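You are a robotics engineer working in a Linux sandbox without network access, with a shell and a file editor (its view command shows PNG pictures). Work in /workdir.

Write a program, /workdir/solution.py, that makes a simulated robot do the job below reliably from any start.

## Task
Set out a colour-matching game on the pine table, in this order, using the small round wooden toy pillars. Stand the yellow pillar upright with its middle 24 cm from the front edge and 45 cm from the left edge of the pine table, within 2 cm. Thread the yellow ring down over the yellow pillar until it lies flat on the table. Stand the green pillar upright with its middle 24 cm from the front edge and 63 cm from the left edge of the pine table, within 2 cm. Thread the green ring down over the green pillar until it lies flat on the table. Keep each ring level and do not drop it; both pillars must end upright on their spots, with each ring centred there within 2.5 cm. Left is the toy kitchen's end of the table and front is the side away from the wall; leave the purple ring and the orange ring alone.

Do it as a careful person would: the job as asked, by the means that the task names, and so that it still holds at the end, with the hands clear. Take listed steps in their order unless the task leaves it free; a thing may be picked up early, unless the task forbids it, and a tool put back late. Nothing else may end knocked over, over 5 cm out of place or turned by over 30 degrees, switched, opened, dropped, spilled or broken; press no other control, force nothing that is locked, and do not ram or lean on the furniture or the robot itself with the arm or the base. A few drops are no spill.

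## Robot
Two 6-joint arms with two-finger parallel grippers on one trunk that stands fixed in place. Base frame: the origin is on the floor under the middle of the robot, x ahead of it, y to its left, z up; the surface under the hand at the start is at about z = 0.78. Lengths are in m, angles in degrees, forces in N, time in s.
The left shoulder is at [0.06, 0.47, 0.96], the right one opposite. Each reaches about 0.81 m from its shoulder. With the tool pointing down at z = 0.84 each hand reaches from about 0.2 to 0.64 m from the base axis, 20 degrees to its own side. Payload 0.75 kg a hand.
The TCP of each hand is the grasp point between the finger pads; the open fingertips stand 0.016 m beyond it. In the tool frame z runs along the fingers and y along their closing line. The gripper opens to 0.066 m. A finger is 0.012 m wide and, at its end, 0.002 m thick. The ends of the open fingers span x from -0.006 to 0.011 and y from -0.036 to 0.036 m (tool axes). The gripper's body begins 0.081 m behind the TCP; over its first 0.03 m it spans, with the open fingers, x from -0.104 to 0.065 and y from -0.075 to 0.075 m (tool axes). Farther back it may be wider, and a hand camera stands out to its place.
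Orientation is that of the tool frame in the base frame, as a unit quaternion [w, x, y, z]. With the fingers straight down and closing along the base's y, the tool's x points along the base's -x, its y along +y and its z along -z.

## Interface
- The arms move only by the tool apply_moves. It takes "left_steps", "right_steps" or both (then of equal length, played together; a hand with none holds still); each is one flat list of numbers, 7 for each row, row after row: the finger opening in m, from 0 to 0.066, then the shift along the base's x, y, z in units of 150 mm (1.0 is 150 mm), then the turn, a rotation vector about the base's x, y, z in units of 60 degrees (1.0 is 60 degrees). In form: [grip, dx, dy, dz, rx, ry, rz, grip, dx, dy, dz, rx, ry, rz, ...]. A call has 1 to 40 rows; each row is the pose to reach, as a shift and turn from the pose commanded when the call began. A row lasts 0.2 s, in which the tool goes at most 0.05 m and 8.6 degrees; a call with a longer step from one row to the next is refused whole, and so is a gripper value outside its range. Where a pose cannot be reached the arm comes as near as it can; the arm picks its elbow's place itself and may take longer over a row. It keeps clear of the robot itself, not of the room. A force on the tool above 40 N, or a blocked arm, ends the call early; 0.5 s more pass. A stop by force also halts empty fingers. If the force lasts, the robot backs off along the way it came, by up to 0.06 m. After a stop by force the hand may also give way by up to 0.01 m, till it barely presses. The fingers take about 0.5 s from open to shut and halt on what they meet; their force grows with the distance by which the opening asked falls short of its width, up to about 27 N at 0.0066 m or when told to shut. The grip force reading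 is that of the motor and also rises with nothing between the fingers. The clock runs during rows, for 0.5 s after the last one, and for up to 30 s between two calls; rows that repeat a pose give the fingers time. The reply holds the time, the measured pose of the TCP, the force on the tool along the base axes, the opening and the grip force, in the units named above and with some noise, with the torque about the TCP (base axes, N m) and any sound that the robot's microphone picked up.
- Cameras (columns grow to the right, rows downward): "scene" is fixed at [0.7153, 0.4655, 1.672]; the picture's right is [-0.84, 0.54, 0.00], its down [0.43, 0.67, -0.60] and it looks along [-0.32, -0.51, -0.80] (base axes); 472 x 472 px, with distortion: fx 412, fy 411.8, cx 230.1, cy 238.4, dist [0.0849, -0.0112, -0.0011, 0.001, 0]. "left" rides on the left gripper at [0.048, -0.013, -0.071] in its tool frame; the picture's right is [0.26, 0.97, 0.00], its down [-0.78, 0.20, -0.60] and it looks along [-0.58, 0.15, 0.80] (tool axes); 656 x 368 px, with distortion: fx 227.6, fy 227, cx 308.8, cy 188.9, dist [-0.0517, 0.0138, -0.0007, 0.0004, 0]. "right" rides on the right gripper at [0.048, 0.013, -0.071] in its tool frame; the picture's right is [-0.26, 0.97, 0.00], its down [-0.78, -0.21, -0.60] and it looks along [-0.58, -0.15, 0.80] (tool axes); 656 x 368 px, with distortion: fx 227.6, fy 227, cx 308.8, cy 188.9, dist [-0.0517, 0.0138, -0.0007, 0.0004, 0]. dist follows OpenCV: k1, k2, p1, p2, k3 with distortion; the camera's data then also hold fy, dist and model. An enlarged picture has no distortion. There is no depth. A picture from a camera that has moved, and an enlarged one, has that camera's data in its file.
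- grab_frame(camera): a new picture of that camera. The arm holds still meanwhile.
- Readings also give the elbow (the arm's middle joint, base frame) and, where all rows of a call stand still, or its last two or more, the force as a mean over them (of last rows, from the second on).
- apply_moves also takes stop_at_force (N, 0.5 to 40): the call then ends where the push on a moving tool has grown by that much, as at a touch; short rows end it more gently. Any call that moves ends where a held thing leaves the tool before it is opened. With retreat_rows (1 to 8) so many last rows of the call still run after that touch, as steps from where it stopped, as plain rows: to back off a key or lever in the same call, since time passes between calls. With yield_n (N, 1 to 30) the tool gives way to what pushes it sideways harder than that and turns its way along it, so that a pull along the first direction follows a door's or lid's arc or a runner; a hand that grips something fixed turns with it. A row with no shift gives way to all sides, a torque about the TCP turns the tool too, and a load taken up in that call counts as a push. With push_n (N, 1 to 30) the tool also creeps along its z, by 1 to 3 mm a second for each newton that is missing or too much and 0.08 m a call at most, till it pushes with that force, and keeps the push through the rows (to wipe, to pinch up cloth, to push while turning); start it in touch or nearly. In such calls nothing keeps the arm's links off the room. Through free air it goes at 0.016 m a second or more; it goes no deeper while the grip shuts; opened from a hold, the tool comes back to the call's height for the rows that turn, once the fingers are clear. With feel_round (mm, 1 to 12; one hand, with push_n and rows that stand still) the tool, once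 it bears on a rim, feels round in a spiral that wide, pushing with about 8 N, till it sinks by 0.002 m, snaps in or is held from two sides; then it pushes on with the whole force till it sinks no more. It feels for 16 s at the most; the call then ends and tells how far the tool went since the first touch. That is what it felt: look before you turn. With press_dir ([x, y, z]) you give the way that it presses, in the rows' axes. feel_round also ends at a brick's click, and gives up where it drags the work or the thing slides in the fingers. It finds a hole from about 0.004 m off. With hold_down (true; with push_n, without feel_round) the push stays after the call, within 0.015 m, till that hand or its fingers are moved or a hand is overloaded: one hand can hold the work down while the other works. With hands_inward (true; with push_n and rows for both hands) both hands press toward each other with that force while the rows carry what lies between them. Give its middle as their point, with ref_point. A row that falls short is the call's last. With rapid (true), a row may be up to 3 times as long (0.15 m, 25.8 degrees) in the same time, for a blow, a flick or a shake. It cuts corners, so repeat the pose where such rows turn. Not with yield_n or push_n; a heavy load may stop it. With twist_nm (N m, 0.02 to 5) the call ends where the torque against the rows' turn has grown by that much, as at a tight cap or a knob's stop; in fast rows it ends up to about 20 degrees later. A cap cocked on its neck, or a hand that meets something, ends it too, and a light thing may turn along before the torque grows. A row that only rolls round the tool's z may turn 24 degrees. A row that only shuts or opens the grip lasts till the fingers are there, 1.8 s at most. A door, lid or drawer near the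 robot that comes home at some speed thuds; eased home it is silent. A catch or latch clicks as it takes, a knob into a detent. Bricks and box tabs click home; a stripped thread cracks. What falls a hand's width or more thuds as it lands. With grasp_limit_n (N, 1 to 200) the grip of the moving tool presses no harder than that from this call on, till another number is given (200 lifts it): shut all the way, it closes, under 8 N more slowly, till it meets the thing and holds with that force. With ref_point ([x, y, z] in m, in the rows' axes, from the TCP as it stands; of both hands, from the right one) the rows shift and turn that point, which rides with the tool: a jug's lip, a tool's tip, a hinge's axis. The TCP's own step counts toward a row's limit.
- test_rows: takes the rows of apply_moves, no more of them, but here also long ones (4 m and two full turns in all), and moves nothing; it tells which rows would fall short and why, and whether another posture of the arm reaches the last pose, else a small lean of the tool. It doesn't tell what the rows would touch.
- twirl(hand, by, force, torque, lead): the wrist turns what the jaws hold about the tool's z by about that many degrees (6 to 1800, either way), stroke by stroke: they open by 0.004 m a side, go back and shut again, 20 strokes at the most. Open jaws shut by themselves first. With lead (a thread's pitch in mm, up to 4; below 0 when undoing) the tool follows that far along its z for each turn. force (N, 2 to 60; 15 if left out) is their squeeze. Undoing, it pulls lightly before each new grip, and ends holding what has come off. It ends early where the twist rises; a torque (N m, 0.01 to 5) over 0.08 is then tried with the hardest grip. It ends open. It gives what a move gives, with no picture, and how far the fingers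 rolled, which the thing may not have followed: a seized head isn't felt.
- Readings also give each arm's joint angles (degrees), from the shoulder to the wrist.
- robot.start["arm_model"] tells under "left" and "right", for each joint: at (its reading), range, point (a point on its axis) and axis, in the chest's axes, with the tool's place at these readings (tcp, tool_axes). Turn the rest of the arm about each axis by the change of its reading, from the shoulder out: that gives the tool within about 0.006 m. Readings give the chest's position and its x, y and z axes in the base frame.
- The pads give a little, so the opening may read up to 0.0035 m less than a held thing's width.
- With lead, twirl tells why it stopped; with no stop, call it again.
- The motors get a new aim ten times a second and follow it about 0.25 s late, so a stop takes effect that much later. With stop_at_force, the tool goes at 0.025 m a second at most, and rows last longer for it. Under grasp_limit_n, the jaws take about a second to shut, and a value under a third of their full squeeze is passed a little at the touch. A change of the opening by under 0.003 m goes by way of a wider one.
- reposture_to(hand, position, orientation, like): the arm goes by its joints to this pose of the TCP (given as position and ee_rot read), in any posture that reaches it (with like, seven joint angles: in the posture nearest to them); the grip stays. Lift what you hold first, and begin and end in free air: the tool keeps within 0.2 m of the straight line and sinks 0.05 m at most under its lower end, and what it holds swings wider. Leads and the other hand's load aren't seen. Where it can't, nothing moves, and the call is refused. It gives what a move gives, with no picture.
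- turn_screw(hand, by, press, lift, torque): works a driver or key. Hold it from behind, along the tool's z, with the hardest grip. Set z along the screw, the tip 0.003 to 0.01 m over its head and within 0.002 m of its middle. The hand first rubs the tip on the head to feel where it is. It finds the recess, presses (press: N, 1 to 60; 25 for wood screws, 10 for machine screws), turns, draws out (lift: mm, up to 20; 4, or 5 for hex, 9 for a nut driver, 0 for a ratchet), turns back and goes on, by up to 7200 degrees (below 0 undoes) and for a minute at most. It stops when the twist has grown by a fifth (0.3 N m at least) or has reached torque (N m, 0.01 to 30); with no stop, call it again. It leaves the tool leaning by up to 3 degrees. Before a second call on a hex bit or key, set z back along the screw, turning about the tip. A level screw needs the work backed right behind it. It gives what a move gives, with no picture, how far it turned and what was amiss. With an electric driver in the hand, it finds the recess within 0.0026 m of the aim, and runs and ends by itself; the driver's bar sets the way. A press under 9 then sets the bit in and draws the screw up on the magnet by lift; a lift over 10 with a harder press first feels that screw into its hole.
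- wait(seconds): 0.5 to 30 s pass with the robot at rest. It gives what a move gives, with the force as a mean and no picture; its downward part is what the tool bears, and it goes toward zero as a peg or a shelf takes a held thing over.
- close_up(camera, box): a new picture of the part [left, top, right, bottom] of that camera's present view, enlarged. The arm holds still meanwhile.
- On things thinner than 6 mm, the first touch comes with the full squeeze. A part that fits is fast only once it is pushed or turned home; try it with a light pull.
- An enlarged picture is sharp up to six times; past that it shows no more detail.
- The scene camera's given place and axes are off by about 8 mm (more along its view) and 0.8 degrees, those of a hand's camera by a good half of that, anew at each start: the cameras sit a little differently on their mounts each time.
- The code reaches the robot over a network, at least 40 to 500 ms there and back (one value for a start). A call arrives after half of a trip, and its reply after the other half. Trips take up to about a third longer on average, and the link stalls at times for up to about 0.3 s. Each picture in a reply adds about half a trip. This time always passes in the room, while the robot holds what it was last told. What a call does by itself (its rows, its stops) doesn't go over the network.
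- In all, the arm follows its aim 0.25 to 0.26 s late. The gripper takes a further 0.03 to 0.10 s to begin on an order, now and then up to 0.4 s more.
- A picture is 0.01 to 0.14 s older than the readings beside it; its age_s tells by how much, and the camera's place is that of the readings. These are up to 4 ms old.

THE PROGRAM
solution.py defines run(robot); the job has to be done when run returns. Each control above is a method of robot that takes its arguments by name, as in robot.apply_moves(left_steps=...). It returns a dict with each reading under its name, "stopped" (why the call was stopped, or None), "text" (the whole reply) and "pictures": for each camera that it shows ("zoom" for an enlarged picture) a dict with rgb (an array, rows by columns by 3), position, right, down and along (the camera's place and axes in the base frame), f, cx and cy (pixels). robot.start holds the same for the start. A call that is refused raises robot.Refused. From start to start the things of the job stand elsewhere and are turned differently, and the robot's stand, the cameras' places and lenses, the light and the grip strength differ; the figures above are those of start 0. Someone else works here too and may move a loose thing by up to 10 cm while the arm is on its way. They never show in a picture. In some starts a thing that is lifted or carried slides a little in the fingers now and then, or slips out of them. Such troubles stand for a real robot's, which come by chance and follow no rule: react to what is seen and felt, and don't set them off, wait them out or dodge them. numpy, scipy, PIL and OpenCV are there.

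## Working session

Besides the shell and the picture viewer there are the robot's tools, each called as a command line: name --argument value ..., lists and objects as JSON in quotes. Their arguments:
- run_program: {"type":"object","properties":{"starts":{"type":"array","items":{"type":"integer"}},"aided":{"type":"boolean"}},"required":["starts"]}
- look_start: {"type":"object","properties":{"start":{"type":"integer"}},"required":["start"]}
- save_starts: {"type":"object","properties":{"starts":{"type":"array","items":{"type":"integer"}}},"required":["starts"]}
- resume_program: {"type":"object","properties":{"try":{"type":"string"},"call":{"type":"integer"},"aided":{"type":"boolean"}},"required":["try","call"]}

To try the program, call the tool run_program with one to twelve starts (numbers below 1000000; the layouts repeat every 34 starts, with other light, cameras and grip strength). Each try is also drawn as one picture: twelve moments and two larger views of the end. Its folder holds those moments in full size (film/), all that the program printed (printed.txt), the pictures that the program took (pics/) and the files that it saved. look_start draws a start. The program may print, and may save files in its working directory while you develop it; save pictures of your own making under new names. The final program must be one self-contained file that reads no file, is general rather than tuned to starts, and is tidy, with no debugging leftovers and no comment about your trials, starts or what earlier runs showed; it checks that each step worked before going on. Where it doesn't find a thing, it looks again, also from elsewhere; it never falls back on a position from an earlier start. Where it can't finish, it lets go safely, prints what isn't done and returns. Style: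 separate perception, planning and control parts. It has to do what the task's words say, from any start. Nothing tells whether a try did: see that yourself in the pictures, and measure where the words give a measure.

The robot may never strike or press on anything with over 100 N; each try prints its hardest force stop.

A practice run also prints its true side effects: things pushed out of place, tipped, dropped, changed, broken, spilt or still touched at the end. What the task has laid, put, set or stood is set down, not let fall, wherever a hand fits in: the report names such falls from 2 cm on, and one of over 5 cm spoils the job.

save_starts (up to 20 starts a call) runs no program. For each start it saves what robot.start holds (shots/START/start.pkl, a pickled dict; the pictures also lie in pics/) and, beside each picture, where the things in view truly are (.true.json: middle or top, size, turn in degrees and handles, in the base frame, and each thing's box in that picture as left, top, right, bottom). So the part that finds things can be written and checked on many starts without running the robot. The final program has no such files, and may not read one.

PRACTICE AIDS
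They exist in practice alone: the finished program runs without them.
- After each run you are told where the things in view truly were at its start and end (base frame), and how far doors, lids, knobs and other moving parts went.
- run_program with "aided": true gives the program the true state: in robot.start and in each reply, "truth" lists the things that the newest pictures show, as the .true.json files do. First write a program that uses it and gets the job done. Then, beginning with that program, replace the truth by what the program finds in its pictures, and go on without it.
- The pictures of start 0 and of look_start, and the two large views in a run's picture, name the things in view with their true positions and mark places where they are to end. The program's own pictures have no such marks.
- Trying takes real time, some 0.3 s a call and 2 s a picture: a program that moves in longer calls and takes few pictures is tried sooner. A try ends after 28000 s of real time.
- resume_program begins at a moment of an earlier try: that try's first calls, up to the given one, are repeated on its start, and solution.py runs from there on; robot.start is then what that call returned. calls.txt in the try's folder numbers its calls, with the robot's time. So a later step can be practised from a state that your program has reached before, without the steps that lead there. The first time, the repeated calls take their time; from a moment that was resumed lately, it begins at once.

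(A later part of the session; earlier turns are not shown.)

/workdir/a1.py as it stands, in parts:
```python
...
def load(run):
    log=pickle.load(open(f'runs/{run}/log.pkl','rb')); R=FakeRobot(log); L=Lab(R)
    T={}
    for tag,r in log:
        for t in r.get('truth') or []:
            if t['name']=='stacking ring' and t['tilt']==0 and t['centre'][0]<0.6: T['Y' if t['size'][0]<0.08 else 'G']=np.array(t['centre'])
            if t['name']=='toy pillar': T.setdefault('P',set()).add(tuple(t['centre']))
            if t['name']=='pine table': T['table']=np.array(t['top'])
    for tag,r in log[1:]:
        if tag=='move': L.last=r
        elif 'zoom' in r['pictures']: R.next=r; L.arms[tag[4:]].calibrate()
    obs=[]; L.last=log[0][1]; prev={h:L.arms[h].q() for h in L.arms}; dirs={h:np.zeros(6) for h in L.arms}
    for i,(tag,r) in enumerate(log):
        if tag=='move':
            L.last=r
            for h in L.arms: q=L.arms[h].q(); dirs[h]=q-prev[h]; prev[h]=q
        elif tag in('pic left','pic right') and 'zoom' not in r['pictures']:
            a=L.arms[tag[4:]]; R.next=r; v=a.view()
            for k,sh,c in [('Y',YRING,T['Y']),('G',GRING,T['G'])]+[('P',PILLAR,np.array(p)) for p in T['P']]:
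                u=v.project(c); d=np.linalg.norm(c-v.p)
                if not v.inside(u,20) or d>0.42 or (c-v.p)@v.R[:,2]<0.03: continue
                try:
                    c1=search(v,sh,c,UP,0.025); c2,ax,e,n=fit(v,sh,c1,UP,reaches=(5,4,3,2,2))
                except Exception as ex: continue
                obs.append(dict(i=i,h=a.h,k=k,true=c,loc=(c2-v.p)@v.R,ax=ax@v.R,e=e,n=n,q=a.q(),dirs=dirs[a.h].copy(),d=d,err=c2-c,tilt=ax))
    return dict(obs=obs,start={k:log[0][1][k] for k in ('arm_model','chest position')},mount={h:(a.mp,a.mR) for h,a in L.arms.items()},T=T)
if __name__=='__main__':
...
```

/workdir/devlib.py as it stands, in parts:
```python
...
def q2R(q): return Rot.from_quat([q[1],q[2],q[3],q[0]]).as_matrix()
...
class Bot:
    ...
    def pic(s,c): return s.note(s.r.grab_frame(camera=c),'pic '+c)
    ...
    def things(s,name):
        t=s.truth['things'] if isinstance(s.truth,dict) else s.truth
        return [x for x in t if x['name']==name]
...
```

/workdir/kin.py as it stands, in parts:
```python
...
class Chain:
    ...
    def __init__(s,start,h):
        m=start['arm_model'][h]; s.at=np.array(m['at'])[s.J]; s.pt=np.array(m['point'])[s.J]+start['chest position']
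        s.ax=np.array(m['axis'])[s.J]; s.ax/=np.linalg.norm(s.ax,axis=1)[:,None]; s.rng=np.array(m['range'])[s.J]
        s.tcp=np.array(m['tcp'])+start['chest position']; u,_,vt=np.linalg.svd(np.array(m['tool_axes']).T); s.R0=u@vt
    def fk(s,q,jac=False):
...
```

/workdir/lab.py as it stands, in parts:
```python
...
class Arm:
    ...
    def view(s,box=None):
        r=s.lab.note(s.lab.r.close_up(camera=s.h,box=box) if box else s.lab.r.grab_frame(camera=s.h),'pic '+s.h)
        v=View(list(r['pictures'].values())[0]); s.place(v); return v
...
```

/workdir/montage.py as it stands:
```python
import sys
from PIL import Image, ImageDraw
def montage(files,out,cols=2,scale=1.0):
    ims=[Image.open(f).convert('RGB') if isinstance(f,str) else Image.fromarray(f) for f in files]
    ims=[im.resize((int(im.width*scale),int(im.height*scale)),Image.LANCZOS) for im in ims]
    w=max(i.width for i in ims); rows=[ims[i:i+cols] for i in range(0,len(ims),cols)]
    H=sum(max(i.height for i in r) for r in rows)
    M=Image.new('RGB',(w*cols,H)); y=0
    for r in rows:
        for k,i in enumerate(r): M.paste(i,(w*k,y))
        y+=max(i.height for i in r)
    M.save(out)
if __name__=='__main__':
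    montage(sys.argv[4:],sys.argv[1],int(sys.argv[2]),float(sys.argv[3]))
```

View /workdir/view/m.png

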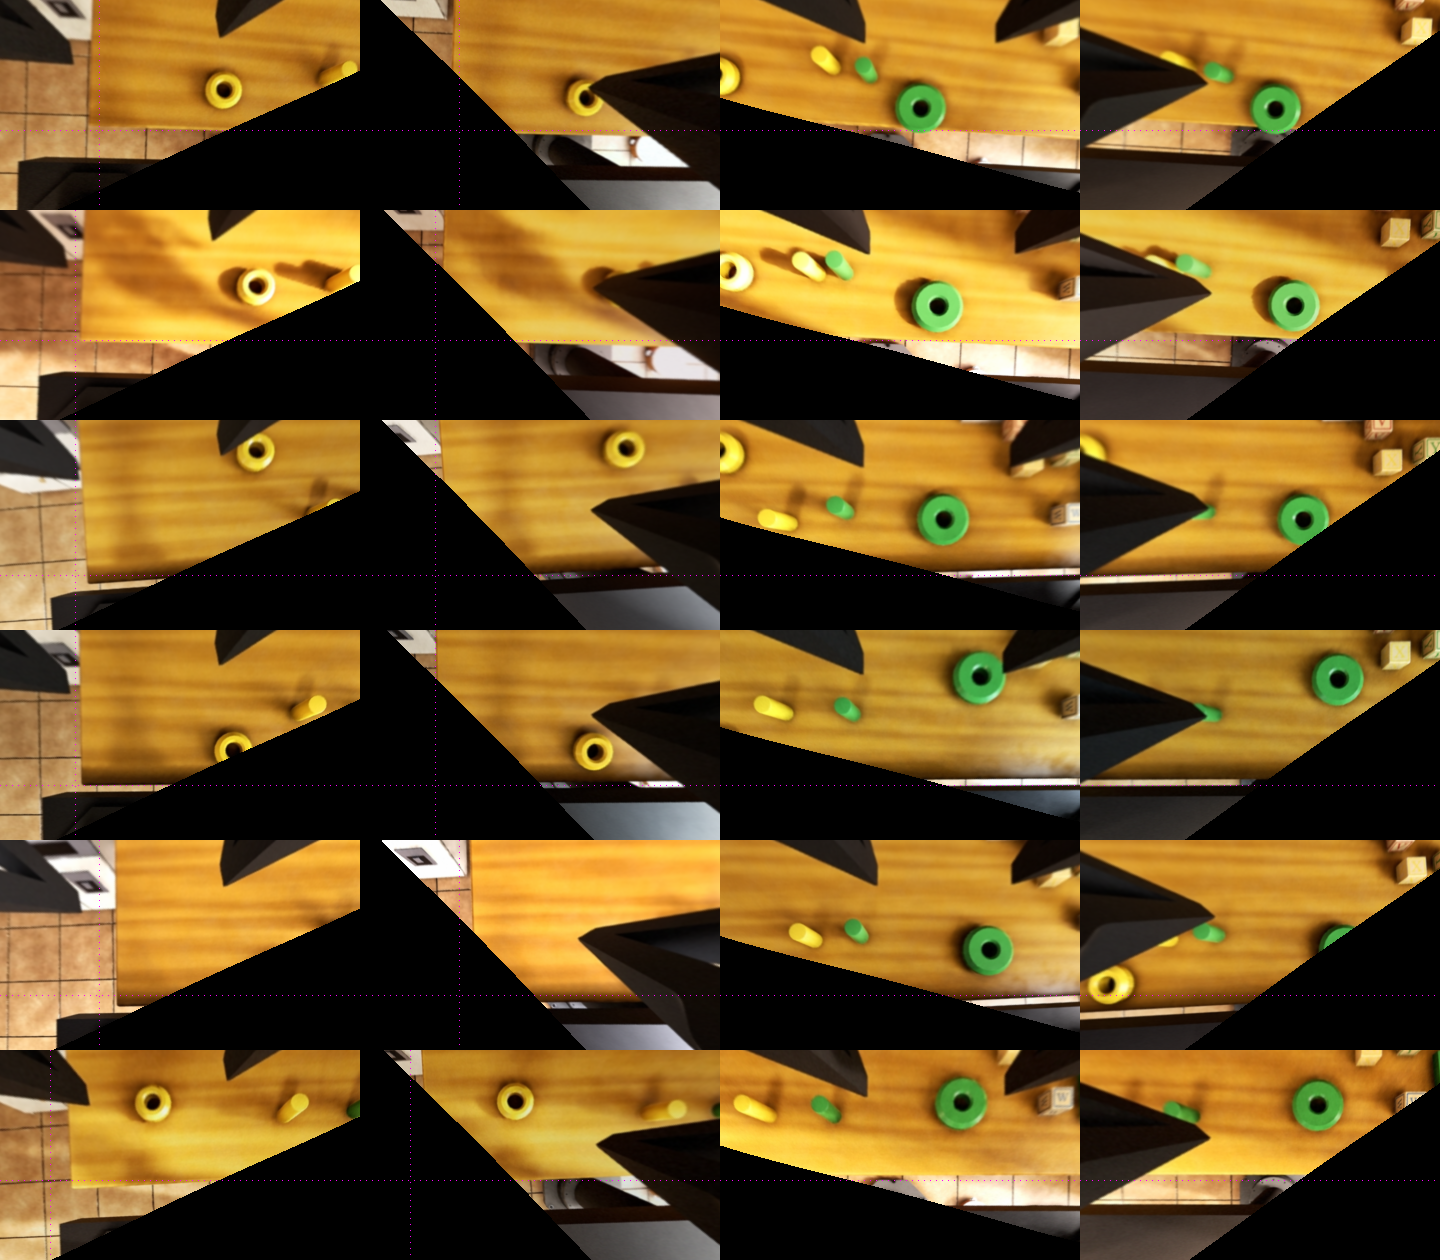

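```bash
mkdir -p /workdir/src; cd /workdir/src; cat > p0_head.py <<'E'
"""Colour-matching game: stand two pillars on their spots and thread a ring over each.

The file has five parts: perception (pictures to poses), estimation (a Kalman filter over the
arms' unread joint errors, the table's corner and the toys), planning (grips and routes),
control (moves that allow for the joints' friction) and the job itself.
Lengths are in metres and angles in degrees. A hand's pose is that of the point between its
fingertips, with the tool's axes.
"""
from collections import namedtuple

import cv2
import numpy as np
from scipy.spatial.transform import Rotation

UP = np.array([0.0, 0.0, 1.0])
TABLE_Z = 0.78
FROM_FRONT = 0.24
FROM_LEFT = {"yellow": 0.45, "green": 0.63}
TIP = np.array([0.0, 0.0, 0.016])  # the fingertips' middle, seen from the TCP
OPEN = 0.066
BORE = 0.016  # radius of a ring's hole

Pose = namedtuple("Pose", "p R")
Place = namedtuple("Place", "centre axis")


class Setback(Exception):
    """A step did not work; the hands let go and the step is tried afresh."""


def norm(v):
    return np.linalg.norm(v, axis=-1)


def unit(v):
    return v / np.maximum(norm(v), 1e-12)[..., None]


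def flat(v):
    return v * [1.0, 1.0, 0.0]


def turn(rotvec):
    return Rotation.from_rotvec(rotvec).as_matrix()


def rotvec_of(R):
    return Rotation.from_matrix(R).as_rotvec()


def angle(a, b):
    return np.degrees(np.arctan2(norm(np.cross(a, b)), a @ b))


def aligning(a, b):
    """The least rotation that takes direction a to direction b."""
    return turn(unit(np.cross(a, b)) * np.radians(angle(a, b)))


def heading(degrees):
    return np.array([np.cos(np.radians(degrees)), np.sin(np.radians(degrees)), 0.0])


def bearing(v):
    return np.degrees(np.arctan2(v[1], v[0]))


def nearest_rotation(columns):
    u, _, vt = np.linalg.svd(np.array(columns, float).T)
    return u @ vt


E
cat > p1_perception.py <<'E'
# ---------------------------------------------------------------------------------------------
# Perception
# ---------------------------------------------------------------------------------------------

Sighting = namedtuple("Sighting", "centre axis covariance score")


class Toy:
    """A round wooden toy: a plain cylinder, or a chamfered ring with a countersunk hole."""

    CHAMFER, COUNTERSINK = 0.008, 0.004
    HUES = {"yellow": (38.0, 72.0, 8.0), "green": (80.0, 165.0, 30.0)}  # from, to, full contrast

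    def __init__(self, colour, kind, radius, height):
        self.name = f"{colour} {kind}"
        self.colour, self.is_ring = colour, kind == "ring"
        self.radius, self.half = radius, height / 2
        circles = [(radius, self.half)]
        if self.is_ring:
            circles = [(radius, self.half - self.CHAMFER), (radius - self.CHAMFER, self.half),
                       (BORE + self.COUNTERSINK, self.half), (BORE, self.half - self.COUNTERSINK)]
        self.circles = [(r, side * z) for r, z in circles for side in (1, -1)]

    def hides(self, place, points, eye, margin=-1e-4):
        """Which of the points this toy, grown by the margin, hides from the eye."""
        steps = np.r_[0.001, np.arange(0.002, 0.11, 0.003)]
        d = points[:, None] + unit(eye - points)[:, None] * steps[:, None] - place.centre
        z = d @ place.axis
        r = norm(d - z[..., None] * place.axis)
        depth = self.half - np.abs(z)
        inside = (depth > -margin) & (r < self.radius + margin)
        if self.is_ring:
            inside &= r < self.radius + margin - (self.CHAMFER - depth)
            inside &= r > BORE - margin + np.maximum(0, self.COUNTERSINK - depth)
        return inside.any(1)

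    def edges(self, place, eye):
        """Points on the edges that the eye sees, and the edges' directions there."""
        centre, axis = place
        to_eye = eye - centre - axis * ((eye - centre) @ axis)
        a = unit(to_eye + 1e-9)
        b = np.cross(axis, a)
        phi = np.linspace(0, 2 * np.pi, 48, endpoint=False)[:, None]
        radial, tangent = np.cos(phi) * a + np.sin(phi) * b, np.cos(phi) * b - np.sin(phi) * a
        points = [centre + r * radial + z * axis for r, z in self.circles]
        along = [tangent] * len(points)
        if not self.is_ring and norm(to_eye) > 1.2 * self.radius:
            cos = self.radius / norm(to_eye)
            heights = np.linspace(-0.94, 0.94, 20)[:, None] * self.half
            for sin in (np.sqrt(1 - cos ** 2), -np.sqrt(1 - cos ** 2)):
                points.append(centre + self.radius * (cos * a + sin * b) + heights * axis)
                along.append(np.tile(axis, (len(heights), 1)))
        points, along = np.concatenate(points), np.concatenate(along)
        seen = ~self.hides(place, points, eye)
        return points[seen], along[seen]

    def outline(self, centres, axis, eye):
        """For each centre, points round the toy's silhouette and their outward directions."""
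        sight = unit(centres - eye)[:, None]
        across = unit(np.cross(axis, sight))
        away = np.cross(across, axis)
        phi = np.radians(np.arange(11.25, 360, 22.5))
        level = np.sign(np.cos(phi))
        if not self.is_ring:
            phi = np.r_[phi, np.radians([90] * 4 + [270] * 4)]
            level = np.r_[level, [-0.6, -0.2, 0.2, 0.6] * 2]
        radial = np.cos(phi)[:, None] * away + np.sin(phi)[:, None] * across
        rise = -np.sign(sight @ axis) * level * self.circles[0][1]
        points = centres[:, None] + self.radius * radial + rise[..., None] * axis
        return points, unit(radial - (radial * sight).sum(-1, keepdims=True) * sight)


class View:
    """One picture, with the lens and the pose of the camera that took it."""

    def __init__(self, picture, pose):
        self.pose = pose
        self.rgb = cv2.GaussianBlur(picture["rgb"].astype(np.float32), (0, 0), 0.8)
        self.focal = np.array([picture["f"], picture.get("fy", picture["f"])], float)
        self.middle = np.array([picture["cx"], picture["cy"]], float)
        self.dist = np.array(picture.get("dist", np.zeros(5)), float)

    def project(self, points):
        d = (points - self.pose.p) @ self.pose.R
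        x, y = (d[..., i] / np.maximum(d[..., 2], 1e-3) for i in (0, 1))
        k1, k2, p1, p2, _ = self.dist
        r2 = np.minimum(x * x + y * y, 5)
        k = 1 + k1 * r2 + k2 * r2 * r2
        return self.middle + self.focal * np.stack(
            [x * k + 2 * p1 * x * y + p2 * (r2 + 2 * x * x),
             y * k + 2 * p2 * x * y + p1 * (r2 + 2 * y * y)], -1)

    def shows(self, pixels):
        return ((pixels > 2) & (pixels < np.array(self.rgb.shape[1::-1]) - 3)).all(-1)

    def colours(self, pixels):
        """Colours at a two-dimensional array of pixels."""
        return cv2.remap(self.rgb, pixels.astype(np.float32), None, cv2.INTER_LINEAR,
                         borderMode=cv2.BORDER_REPLICATE)

    def normals(self, points, along):
        t = unit(self.project(points + 1e-4 * along) - self.project(points))
        return np.c_[-t[:, 1], t[:, 0]]

    def pixel_size(self, point):
        return (point - self.pose.p) @ self.pose.R[:, 2] / self.focal[0]


def hue_of(rgb):
    r, g, b = np.moveaxis(rgb, -1, 0)
    return np.degrees(np.arctan2(np.sqrt(3) * (g - b), 2 * r - g - b))


def is_robot(rgb):
    """The robot is dark and without colour."""
    return (np.ptp(rgb, axis=-1) < 0.3 * rgb.max(-1) + 10) & (rgb.max(-1) < 120)


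def woodiness(rgb):
    """High on the pine, lit or shaded, and low on the floor, the robot and most other things."""
    r, g, b = np.moveaxis(rgb, -1, 0)
    return (np.minimum(g, 2 * r - g) - b) / (rgb.max(-1) + 10)


def outline_scores(view, toy, centres, axis, covers=(), gap=0.003):
    """For each centre, the share of the toy's outline that has its hue inside and another outside."""
    low, high, contrast = Toy.HUES[toy.colour]
    points, outward = toy.outline(centres, axis, view.pose.p)
    pixels = [view.project(points + side * gap * outward) for side in (-1, 1)]
    inner, outer = (view.colours(p) for p in pixels)
    usable = view.shows(pixels[0]) & view.shows(pixels[1]) & ~is_robot(inner) & ~is_robot(outer)
    for other, place in covers:
        usable &= ~other.hides(place, points[len(points) // 2], view.pose.p, gap)
    hue = hue_of(inner)
    step = hue - hue_of(outer)
    step = np.where(step < -25, -step, step)
    match = (hue > low) & (hue < high) & (np.ptp(inner, axis=-1) > 20)
    least = (0.25 if covers else 0.55) * usable.shape[1]
    return (np.clip(step / contrast, 0, 1) * match * usable).sum(1) / np.maximum(usable.sum(1), least)


def likely_centres(view, toy, guess, span, covers=()):
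    """The best few centres on a level grid round the guessed place."""
    ticks = np.arange(-span, span + 1e-6, 0.003)
    grid = guess.centre + np.stack(np.meshgrid(ticks, ticks, [0.0]), -1).reshape(-1, 3)
    if not covers:
        low, high, _ = Toy.HUES[toy.colour]
        probe = grid + (UP * toy.half + heading(0) * (BORE + toy.radius) / 2) * toy.is_ring
        opposite = probe - heading(0) * (BORE + toy.radius) * toy.is_ring
        pixels = view.project(np.stack([probe, opposite]).reshape(-1, len(ticks), 3))
        hue = hue_of(view.colours(pixels))
        grid = grid[((hue > low) & (hue < high) & view.shows(pixels)).reshape(2, -1).any(0)]
    if not len(grid):
        return []
    scores = np.concatenate([outline_scores(view, toy, part, guess.axis, covers)
                             for part in np.array_split(grid, len(grid) // 5000 + 1)])
    found = []
    while len(found) < 3 and scores.max() > 0.45:
        near = norm(grid - grid[scores.argmax()])
        best = (near < 0.008) & (scores > scores.max() - 0.03)
        found.append((scores.max(), Place(grid[best].mean(0), guess.axis)))
        scores[near < 0.03] = 0
    return found


def find_edges(view, pixels, normals, reach):
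    """The offset along each normal to the colour edge near by, its strength, and the colours passed."""
    offsets = np.arange(-reach - 1.5, reach + 1.51, 0.5)
    scan = pixels[:, None] + normals[:, None] * offsets[:, None]
    colours = view.colours(scan)
    slope, offsets = norm(colours[:, 4:] - colours[:, :-4]), offsets[3:-3]
    before, at, after = slope[:, :-2], slope[:, 1:-1], slope[:, 2:]
    peaks = at * (at >= before) * (at >= after)
    pick = np.arange(len(scan)), (peaks * np.exp(-0.8 * (offsets / reach) ** 2)).argmax(1)
    bend = np.minimum(before[pick] - 2 * at[pick] + after[pick], -1e-3)
    offset = offsets[pick[1]] + 0.25 * np.clip((before[pick] - after[pick]) / bend, -1, 1)
    return offset, peaks[pick] * view.shows(scan).all(1), colours


def fit_rigid(view, points, pivot, normals, targets, weights, scale, prior):
    """Robust least squares for the shift and the turn about the pivot that put points on edges.

    prior is (stiffness, offset): the step is also drawn toward cancelling that offset.
    Returns the step, its information matrix and the points' remaining errors in pixels.
    """
    stiffness, offset = prior
    step = np.zeros(6)
    for _ in range(4):
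        arms = (points - pivot) @ turn(step[3:]).T
        moved = pivot + step[:3] + arms
        pixels = view.project(moved)
        errors = ((pixels - targets) * normals).sum(1)
        slopes = np.stack([((view.project(moved + d) - pixels) * normals).sum(1)
                           for d in 1e-5 * np.eye(3)], 1) / 1e-5
        jacobian = np.c_[slopes, np.cross(arms, slopes)]
        weighted = jacobian.T * weights / (1 + (errors / scale) ** 2)
        information = weighted @ jacobian + stiffness
        step -= np.linalg.solve(information, weighted @ errors + stiffness @ (step + offset))
    return step, information, errors


def fit_toy(view, toy, guess, covers=(), loose=False):
    """Refine a toy's place on its edges. A loose toy may be far from its guessed tilt and height."""
    centre, axis = guess
    size = view.pixel_size(centre)
    tilt, rise = (0.3, 0.02) if loose else (0.06, 0.008)
    stiffness = np.diag(1 / np.array([0.05, 0.05, rise, tilt, tilt, tilt]) ** 2)
    for millimetres in (5, 4, 3) * loose + (3, 2, 1.5, 1, 0.7, 0.7):
        reach = max(2.0, round(millimetres * 1e-3 / size))
        points, along = toy.edges(Place(centre, axis), view.pose.p)
        for other, place in covers:
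            free = ~other.hides(place, points, view.pose.p, 0.0015)
            points, along = points[free], along[free]
        if len(points) < 20:
            return None
        pixels, normals = view.project(points), view.normals(points, along)
        offsets, strength, colours = find_edges(view, pixels, normals, reach)
        weights = np.minimum(strength / 30, 1) ** 2 * (strength > 5) * ~is_robot(colours).any(1)
        strayed = np.r_[centre - guess.centre, np.cross(guess.axis, axis)]
        step, information, errors = fit_rigid(
            view, points, centre, normals, pixels + normals * offsets[:, None], weights,
            reach / 4, (stiffness, strayed))
        centre, axis = centre + step[:3], turn(step[3:]) @ axis
    support = ((np.abs(errors) < max(0.8, 0.0004 / size)) & (weights > 0)).sum()
    if support < (70 if toy.is_ring else 25):
        return None
    to_place = np.eye(6)
    to_place[3:, 3:] = np.cross(np.eye(3), axis).T
    noise = max(0.3, 0.0001 / size) ** 2 * support / 6
    covariance = noise * to_place @ np.linalg.inv(information) @ to_place.T
    covariance += np.diag([0.0002] * 3 + [0.003] * 3) ** 2
    score = outline_scores(view, toy, centre[None], axis, covers, max(0.0015, 2 * size))[0]
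    return Sighting(centre, axis, covariance, score)


def find_toy(view, toy, guesses, span, covers=(), loose=False):
    """The toy as seen within the span of one of the guessed places, or None."""
    candidates = [c for guess in guesses for c in likely_centres(view, toy, guess, span, covers)]
    places = [place for _, place in sorted(candidates, key=lambda c: -c[0])[:3]]
    fits = [fit_toy(view, toy, place, covers, loose) for place in places + guesses * loose]
    fits = [fit for fit in fits if fit and fit.score > 0.7]
    return max(fits, key=lambda fit: fit.score, default=None)


def find_table_edge(view, origin, outward, is_clear):
    """Two points on the table's edge that runs near the origin, or None.

    Scan lines cross the expected edge; each gives the innermost place where the pine ends,
    and the straight line that most of these places share is the edge.
    """
    along = np.cross(UP, outward)
    spots, depths = np.arange(-0.5, 0.5, 0.006), np.arange(-0.13, 0.13, 0.001)
    grid = origin + spots[:, None, None] * along + depths[:, None] * outward
    pixels = view.project(grid)
    wood = cv2.blur(woodiness(view.colours(pixels)), (4, 1))
    usable = cv2.erode((view.shows(pixels) & is_clear(grid)).astype(np.uint8), np.ones((1, 13)))
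    inner, outer = np.roll(wood, 3, 1), np.roll(wood, -3, 1)
    beyond = np.roll(cv2.blur(wood, (14, 1)), -9, 1)
    drop = inner - outer
    ends = (usable > 0) & (inner > 0.28) & (drop > 0.11) & (inner - beyond > 0.11) & (beyond < 0.38)
    ends &= drop >= cv2.dilate(drop, np.ones((1, 9)))
    ends[:, :8] = ends[:, -16:] = False
    lines = ends.any(1)
    s, d = spots[lines], depths[ends.argmax(1)[lines]]
    best = np.zeros(len(s), bool)
    for slope in np.arange(-0.15, 0.151, 0.01) if len(s) else ():
        together = np.abs(np.subtract.outer(d - slope * s, d - slope * s)) < 0.002
        best = max(best, together[together.sum(1).argmax()], key=np.sum)
    if best.sum() < 12:
        return None
    line, ends = np.polyfit(s[best], d[best], 1), np.percentile(s[best], [10, 90])
    return origin + ends[:, None] * along + np.polyval(line, ends)[:, None] * outward


def finger_edges(width):
    """Points on the edges of both fingertips in the tool's frame, and the edges' directions."""
    points, along = [], []
    for side in (1, -1):
        front = TIP + [-0.005, side * (width / 2 - 1e-4), 0]
        back = front + [0.010, side * 0.0016, 0]
        for start, run in ((front, np.array([0.010, 0, 0])),
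                           (front, 0.025 * np.array([-0.348, side * 0.096, -1])),
                           (back, 0.025 * np.array([0.193, side * 0.453, -1]))):
            points.append(start + np.linspace(0.1, 0.9, 12)[:, None] * run)
            along.append(np.tile(unit(run), (12, 1)))
    return np.concatenate(points), np.concatenate(along)


def fit_camera_mount(view, width):
    """The camera's true pose in the tool's frame, from a view of the fingertips, or None."""
    points, along = finger_edges(width)
    normals = view.normals(points, along)
    ticks = np.arange(-0.016, 0.0161, 0.001)
    shifts = np.stack(np.meshgrid(ticks, ticks, ticks[::3]), -1).reshape(-1, 3) @ view.pose.R.T
    pixels = view.project(points + shifts[:, None])
    gap = 0.0007 / view.pixel_size(TIP) * normals
    sides = [is_robot(view.colours(pixels + side * gap)) for side in (1, -1)]
    votes = ((sides[0] != sides[1]) & view.shows(pixels)).sum(1)
    shift, R = shifts[votes.argmax()], np.eye(3)
    stiffness = np.diag([1e2] * 3 + [4e4] * 3)
    for reach in (14, 8, 4, 3):
        moved = TIP + shift + (points - TIP) @ R.T
        pixels = view.project(moved)
        offsets, strength, _ = find_edges(view, pixels, normals, reach)
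        step, _, errors = fit_rigid(view, moved, TIP + shift, normals,
                                    pixels + normals * offsets[:, None], strength > 25,
                                    reach / 3, (stiffness, np.r_[shift, rotvec_of(R)]))
        shift, R = shift + step[:3], turn(step[3:]) @ R
    if ((np.abs(errors) < 1) & (strength > 25)).reshape(2, -1).sum(1).min() < 20:
        return None
    return Pose(TIP + R.T @ (view.pose.p - TIP - shift), R.T @ view.pose.R)


E
cat > p2_estimation.py <<'E'
# ---------------------------------------------------------------------------------------------
# Estimation
# ---------------------------------------------------------------------------------------------

class Chain:
    """The kinematics of one arm."""

    JOINTS = [0, 1, 3, 4, 5, 6]

    def __init__(self, start, side):
        model = start["arm_model"][side]
        chest, axes = np.array(start["chest position"]), nearest_rotation(start["chest axes"])
        self.home, self.limits, points, directions = (
            np.array(model[key], float)[self.JOINTS] for key in ("at", "range", "point", "axis"))
        self.points, self.axes = chest + points @ axes.T, unit(directions) @ axes.T
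        self.tool = Pose(chest + axes @ model["tcp"], axes @ nearest_rotation(model["tool_axes"]))
        self.shoulder = self.points[1]

    def _chain(self, q):
        R, shift, axes, points = np.eye(3), np.zeros(3), [], []
        for axis, point, joint in zip(self.axes, self.points,
                                      turn(self.axes * np.radians(q - self.home)[:, None])):
            axes.append(R @ axis)
            points.append(R @ point + shift)
            shift, R = shift + R @ (point - joint @ point), R @ joint
        return Pose(R @ self.tool.p + shift, R @ self.tool.R), np.array(axes), np.array(points)

    def tcp(self, q):
        return self._chain(q)[0]

    def solve(self, goal, q):
        """The joint angles near q that put the TCP at the goal, or None."""
        for _ in range(40):
            pose, axes, points = self._chain(q)
            error = np.r_[goal.p - pose.p, rotvec_of(goal.R @ pose.R.T)]
            if np.abs(error).max() < 1e-5:
                return q
            jacobian = np.c_[np.cross(axes, pose.p - points), axes]
            step = np.degrees(np.linalg.solve(jacobian @ jacobian.T + 1e-5 * np.eye(6), jacobian @ error))
            q = np.clip(q + step * min(1, 20 / np.abs(step).max()), *self.limits.T)
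        return None


class World:
    """A Kalman filter over all that the readings do not tell.

    Each joint has a fixed offset and a slack that changes as the arm moves. The table is known by
    its front left corner and its yaw, and each toy by the place of its middle.
    """

    OFFSET = np.array([1.0, 0.8, 1.0, 2.2, 1.8, 2.3])
    SLACK = np.array([0.15, 0.15, 0.25, 0.5, 0.5, 0.5])
    SLACK_TRAVEL = 60.0
    TABLE = slice(24, 27)

    def __init__(self, chains, toys):
        self.chains = chains
        self.offset = {side: slice(12 * i, 12 * i + 6) for i, side in enumerate(chains)}
        self.slack = {side: slice(12 * i + 6, 12 * i + 12) for i, side in enumerate(chains)}
        self.slot = {toy: slice(27 + 2 * i, 29 + 2 * i) for i, toy in enumerate(toys)}
        self.x = np.r_[np.zeros(24), 0.22, 0.57, 0.0, np.zeros(2 * len(toys))]
        self.P = np.diag(np.r_[self.OFFSET, self.SLACK, self.OFFSET, self.SLACK, 0.1, 0.1, 2.0,
                               np.full(2 * len(toys), 0.1)] ** 2)
        self.axis = {}  # of each toy whose place is known
        self.edges_seen = set()

    def joint_errors(self, side, x=None):
        x = self.x if x is None else x
        return x[self.offset[side]] + x[self.slack[side]]

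    def tcp(self, side, q, x=None):
        return self.chains[side].tcp(q + self.joint_errors(side, x))

    def place(self, toy):
        axis = self.axis[toy]
        height = toy.half if abs(axis[2]) > 0.7 else toy.radius
        return Place(np.r_[self.x[self.slot[toy]], TABLE_Z + height], axis)

    def table(self, x=None):
        """The table's front left corner and the outward directions of its front and left edge."""
        front, left, yaw = (self.x if x is None else x)[self.TABLE]
        return np.array([front, left, TABLE_Z]), {"front": heading(yaw + 180), "left": heading(yaw + 90)}

    def spot(self, colour):
        corner, outward = self.table()
        return corner - FROM_FRONT * outward["front"] - FROM_LEFT[colour] * outward["left"]

    def arm_moved(self, side, travel):
        kept, s = np.exp(-travel / self.SLACK_TRAVEL), self.slack[side]
        self.x[s] *= kept
        self.P[s] *= kept
        self.P[:, s] *= kept
        self.P[s, s] += np.diag(self.SLACK ** 2) * (1 - kept ** 2)

    def put(self, toy, place, spread=0.1):
        """Take the toy to be at this place, whatever was known of it before."""
        s = self.slot[toy]
        self.x[s], self.axis[toy] = place.centre[:2], place.axis
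        self.P[s] = self.P[:, s] = 0
        self.P[s, s] = np.eye(2) * spread ** 2

    def forget(self, toy):
        self.axis.pop(toy, None)

    def _update(self, residual, covariance, gate):
        """An iterated filter step that drives the residual to zero; False if it is too unlikely."""
        x = self.x
        for _ in range(2):
            r = residual(x)
            H = np.stack([residual(x + d) - r for d in 1e-5 * np.eye(len(x))], 1) / 1e-5
            surprise = H @ (x - self.x) - r
            weight = np.linalg.inv(H @ self.P @ H.T + covariance)
            gain = self.P @ H.T @ weight
            x = self.x + gain @ surprise
        if surprise @ weight @ surprise > gate:
            return False
        self.x, self.P = x, self.P - gain @ H @ self.P
        self.P = (self.P + self.P.T) / 2
        return True

    def see_toy(self, camera, toy, sighting):
        """Take in a toy that rests on the table; False if it does not seem to.

        camera gives the pose of the camera for a state of the filter.
        """
        eye = camera(self.x)
        centre, axis = (sighting.centre - eye.p) @ eye.R, sighting.axis @ eye.R
        upright = abs(sighting.axis[2]) > 0.7
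        rows, height = ([0, 1, 2, 3, 4], toy.half) if upright else ([0, 1, 2, 5], toy.radius)
        covariance, s = sighting.covariance[np.ix_(rows, rows)], self.slot[toy]

        def residual(x):
            pose = camera(x)
            return np.r_[pose.p + pose.R @ centre - np.r_[x[s], TABLE_Z + height], pose.R @ axis][rows]

        self.P[s, s] += np.eye(2) * 0.0002 ** 2
        if toy not in self.axis or not self._update(residual, covariance, 20):
            before = self.x.copy(), self.P.copy(), dict(self.axis)
            self.put(toy, sighting)
            if not self._update(residual, covariance, 30):
                self.x, self.P, self.axis = before
                return False
        self.axis[toy] = UP if upright else unit(flat(camera(self.x).R @ axis))
        return True

    def see_edge(self, camera, name, points):
        eye = camera(self.x)
        rays = (points - eye.p) @ eye.R

        def residual(x):
            pose, (corner, outward) = camera(x), self.table(x)
            d = rays @ pose.R.T
            return (pose.p + d * (TABLE_Z - pose.p[2]) / d[:, 2:] - corner) @ outward[name]

        if self._update(residual, np.diag(0.005 * norm(rays)) ** 2 + 0.0015 ** 2, 16):
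            self.edges_seen.add(name)


E
cd /workdir; cat > b1.py <<'E'
import pickle,sys,time,numpy as np
src=''.join(open(f'/workdir/src/{f}.py').read() for f in ('p0_head','p1_perception','p2_estimation')); exec(compile(src,'core','exec'))
from devlib import q2R
np.set_printoptions(suppress=True,linewidth=170,precision=1)
TOYS=[Toy('yellow','ring',.0348,.026),Toy('green','ring',.0487,.026),Toy('yellow','pillar',.015,.06),Toy('green','pillar',.015,.06)]
def truth(log):
    T={};P=set()
    for tag,r in log:
        for t in r.get('truth') or []:
            if t['name']=='stacking ring' and t['tilt']==0 and t['centre'][0]<0.6: T['yellow ring' if t['size'][0]<0.08 else 'green ring']=np.array(t['centre'])
            if t['name']=='toy pillar': P.add(tuple(t['centre']))
            if t['name']=='pine table': T['table']=np.array(t['top'])
    P=sorted(P,key=lambda c:c[1]); T['green pillar']=np.array(P[0]);T['yellow pillar']=np.array(P[-1]); return T
def campose(pic): return Pose(np.array(pic['position']),nearest_rotation([pic['right'],pic['down'],pic['along']]))
for s in map(int,sys.argv[1:]):
    log=pickle.load(open(f'runs/011_start{s}/log.pkl','rb')); st=log[0][1]; T=truth(log)
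    ch={h:Chain(st,h) for h in ('left','right')}; W=World(ch,TOYS)
    def read(r,h): return Pose(np.array(r[h+'_position']),q2R(r[h+'_ee_rot']))
    def Q(r,h): return ch[h].solve(read(r,h),np.array(r[h+'_joint angles'])[Chain.JOINTS])
    mount={}
    for h in ch:
        p,R=read(st,h); c=campose(st['pictures'][h]); mount[h]=Pose((c.p-p)@R,R.T@c.R)
    for tag,r in log[1:]:
        if tag!='move' and 'zoom' in r['pictures']:
            h=tag[4:]; t=time.time(); m=fit_camera_mount(View(r['pictures']['zoom'],mount[h]),0.0659)
            print(s,h,'mount',None if m is None else (m.p-mount[h].p)*1000,f'{time.time()-t:.2f}s'); mount[h]=m or mount[h]
    last=st
    for i,(tag,r) in enumerate(log):
        if tag=='move':
            for h in ch: W.arm_moved(h,np.abs(Q(r,h)-Q(last,h)).max())
            last=r
        elif tag in('pic left','pic right') and 'zoom' not in r['pictures']:
            h=tag[4:]; q=Q(last,h); t=time.time()
            def camera(x):
                p,R=W.tcp(h,q,x); return Pose(p+R@mount[h].p,R@mount[h].R)
            v=View(r['pictures'][h],camera(W.x)); out=''
            for toy in TOYS:
                v.pose=camera(W.x)
                f=find_toy(v,toy,[Place(np.array([0.4,0.2 if toy.colour=='yellow' else -0.1,TABLE_Z+toy.half]),UP)],0.3)
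                if f:
                    e0=(f.centre-T[toy.name])*1000; ok=W.see_toy(camera,toy,f)
                    out+=f" | {toy.name[0]}{toy.name.split()[1][0]} {f.score:.2f} {e0.round().astype(int)}{'' if ok else ' REJ'}"
            if i<12:
              for name in ('front','left'):
                v.pose=camera(W.x); c,o=W.table(); hand=W.tcp(h,q)
                def clear(P):
                    d=(P-v.pose.p)@hand.R; return (mount[h].p[0]+d[...,0]/np.maximum(d[...,2],1e-6)*(0.018-mount[h].p[2])>0.008)
                org=v.pose.p*[1,1,0]+UP*TABLE_Z; org=org-((org-c)@o[name])*o[name]
                e=find_table_edge(v,org,o[name],clear)
                if e is not None: W.see_edge(camera,name,e); out+=f' | {name} {(e[:,0]-T["table"][0]+.23)*1000 if name=="front" else (e[:,1]-T["table"][1]-.815)*1000}'
            g=(W.spot('yellow')-T['table']-[.01,.365,0])[:2]*1000
            print(f'{i:2d} {h[0]} {time.time()-t:.1f}s goal',g.round().astype(int),out)
    print('final',{t.name:((W.place(t).centre-T[t.name])*1000)[:2].round(1).tolist() for t in W.axis},(W.spot('green')-T['table']-[.01,.185,0])[:2]*1000)
E
python3 b1.py 4 21 2>&1 | cut -c1-200
```

```text
4 left mount [-3.8 -1.9  2.4] 0.61s
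4 right mount [ 3.1 -0.8 -7.6] 0.51s
 2 l 0.4s goal [-24   6]  | yr 1.00 [11 20  1] | left [2.5 6.7]
 3 r 0.2s goal [-24   6] 
 7 l 0.5s goal [-7 12]  | yr 0.96 [380 160   4] | front [ 0.9 -3.9]
 8 r 0.5s goal [-7 11]  | yr 0.99 [24  2  7] | gr 1.00 [ 6  0 -2] | yp 1.00 [16 -7  0] | gp 0.92 [ 6 -6 -8] | front [  1.5 -22. ]
10 l 0.5s goal [-6 -4]  | front [-8.6 -7.6] | left [-6.  -1.8]
11 r 0.5s goal [-2 -2]  | yr 0.79 [378 180   1] | gr 1.00 [-4  2  4] | gp 1.00 [  2   4 -12] | front [ 1.5 -2.5]
14 l 0.4s goal [-1 -3]  | yr 1.00 [ 6  0 -2]
15 r 0.3s goal [-1 -3]  | gr 1.00 [ 1 -2  3]
17 l 0.5s goal [ 0 -7]  | yr 0.91 [ 6 -5 -1]
18 r 0.4s goal [ 0 -7]  | gr 0.84 [-1  3  1] | yp 0.94 [ 5  8 -5] | gp 0.83 [ 4  7 -4]
20 l 0.4s goal [ 0 -7] 
21 r 0.8s goal [ 1 -5]  | yr 0.74 [-1 -5  5] | gr 0.85 [-3  1  0] | gp 0.99 [ 2  6 -3]
23 l 0.3s goal [ 1 -6]  | yr 1.00 [ 8 -1  1]
24 r 0.4s goal [ 3 -4]  | gr 0.81 [1 0 3] | yp 0.72 [4 2 3]
26 l 0.3s goal [ 3 -4] 
27 r 0.1s goal [ 3 -4] 
29 l 0.3s goal [ 3 -3]  | yp 0.89 [ 8 -5 -5]
30 r 0.1s goal [ 3 -3] 
32 l 0.2s goal [ 3 -4]  | yr 0.77 [385 163  -6]
33 r 0.3s goal [ 3 -4]  | yp 0.75 [ 9  4 -4] | gp 0.71 [6 0 0]
final {'yellow ring': [381.5, 161.5], 'green ring': [3.7, -1.5], 'yellow pillar': [6.6, 0.3], 'green pillar': [5.3, -1.2]} [ 2.2 -4.1]
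21 left mount [-8.3  0.1 -1.2] 0.57s
21 right mount [ 1.3  4.1 -4.3] 0.51s
 2 l 0.5s goal [ 28 -23]  | left [-29.8 -27.4]
 3 r 0.3s goal [ 28 -23] 
 7 l 0.4s goal [30 -9]  | yr 0.81 [352 232   6] | left [ -7.9 -10.3]
 8 r 0.4s goal [-8 -7]  | gr 0.94 [-11   3  -3] | yp 1.00 [ 3  3 -1] | gp 1.00 [14  2 -7] | front [-0.5  7.6]
10 l 0.6s goal [-8 -6]  | front [-11.2 -10.4] | left [ -2.2 -14. ]
11 r 0.5s goal [ 1 -5]  | yr 1.00 [11  0  9] | gp 1.00 [ 16   1 -12] | front [18.2 18.8]
14 l 0.4s goal [ 5 -8]  | yr 0.99 [ 2 11 -5]
15 r 0.3s goal [ -2 -13]  | gr 0.87 [12  1  5] | gp 1.00 [ 5  8 -3]
17 l 0.5s goal [ -1 -10]  | yr 0.84 [-3  0  0]
18 r 0.2s goal [-1 -9]  | gr 0.86 [3 0 1]
20 l 0.5s goal [-1 -9] 
21 r 0.8s goal [ 0 -6]  | yr 0.82 [ -5 -21   6] | gr 0.85 [1 0 2] | gp 0.84 [ 4 11 -1]
23 l 0.3s goal [ 1 -5]  | yr 0.88 [3 9 1]
24 r 0.1s goal [ 1 -5] 
26 l 0.2s goal [ 2 -4]  | yr 0.84 [388 239   5]
27 r 0.1s goal [ 2 -4] 
29 l 0.2s goal [ 2 -3]  | yp 0.90 [ 3  1 -2]
30 r 0.1s goal [ 2 -3] 
32 l 0.2s goal [ 2 -3] 
33 r 0.3s goal [ 2 -5]  | gp 0.75 [ 6  2 -1]
final {'yellow ring': [400.9, 243.8], 'green ring': [6.4, 0.3], 'yellow pillar': [5.5, 4.3], 'green pillar': [6.2, 2.5]} [-2.3 -5.2]
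```

```bash
cd /workdir; python3 - <<'E'
import pickle,cv2,numpy as np
from montage import montage
ims=[]
for s,i in ((21,7),(21,26),(21,11),(21,10),(4,8),(4,18)):
    L=pickle.load(open(f'runs/011_start{s}/log.pkl','rb'))
    ims.append(list(L[i][1]['pictures'].values())[0]['rgb'])
montage(ims,'view/m.png',2,1.15)
E
```

```text
(no output)
```

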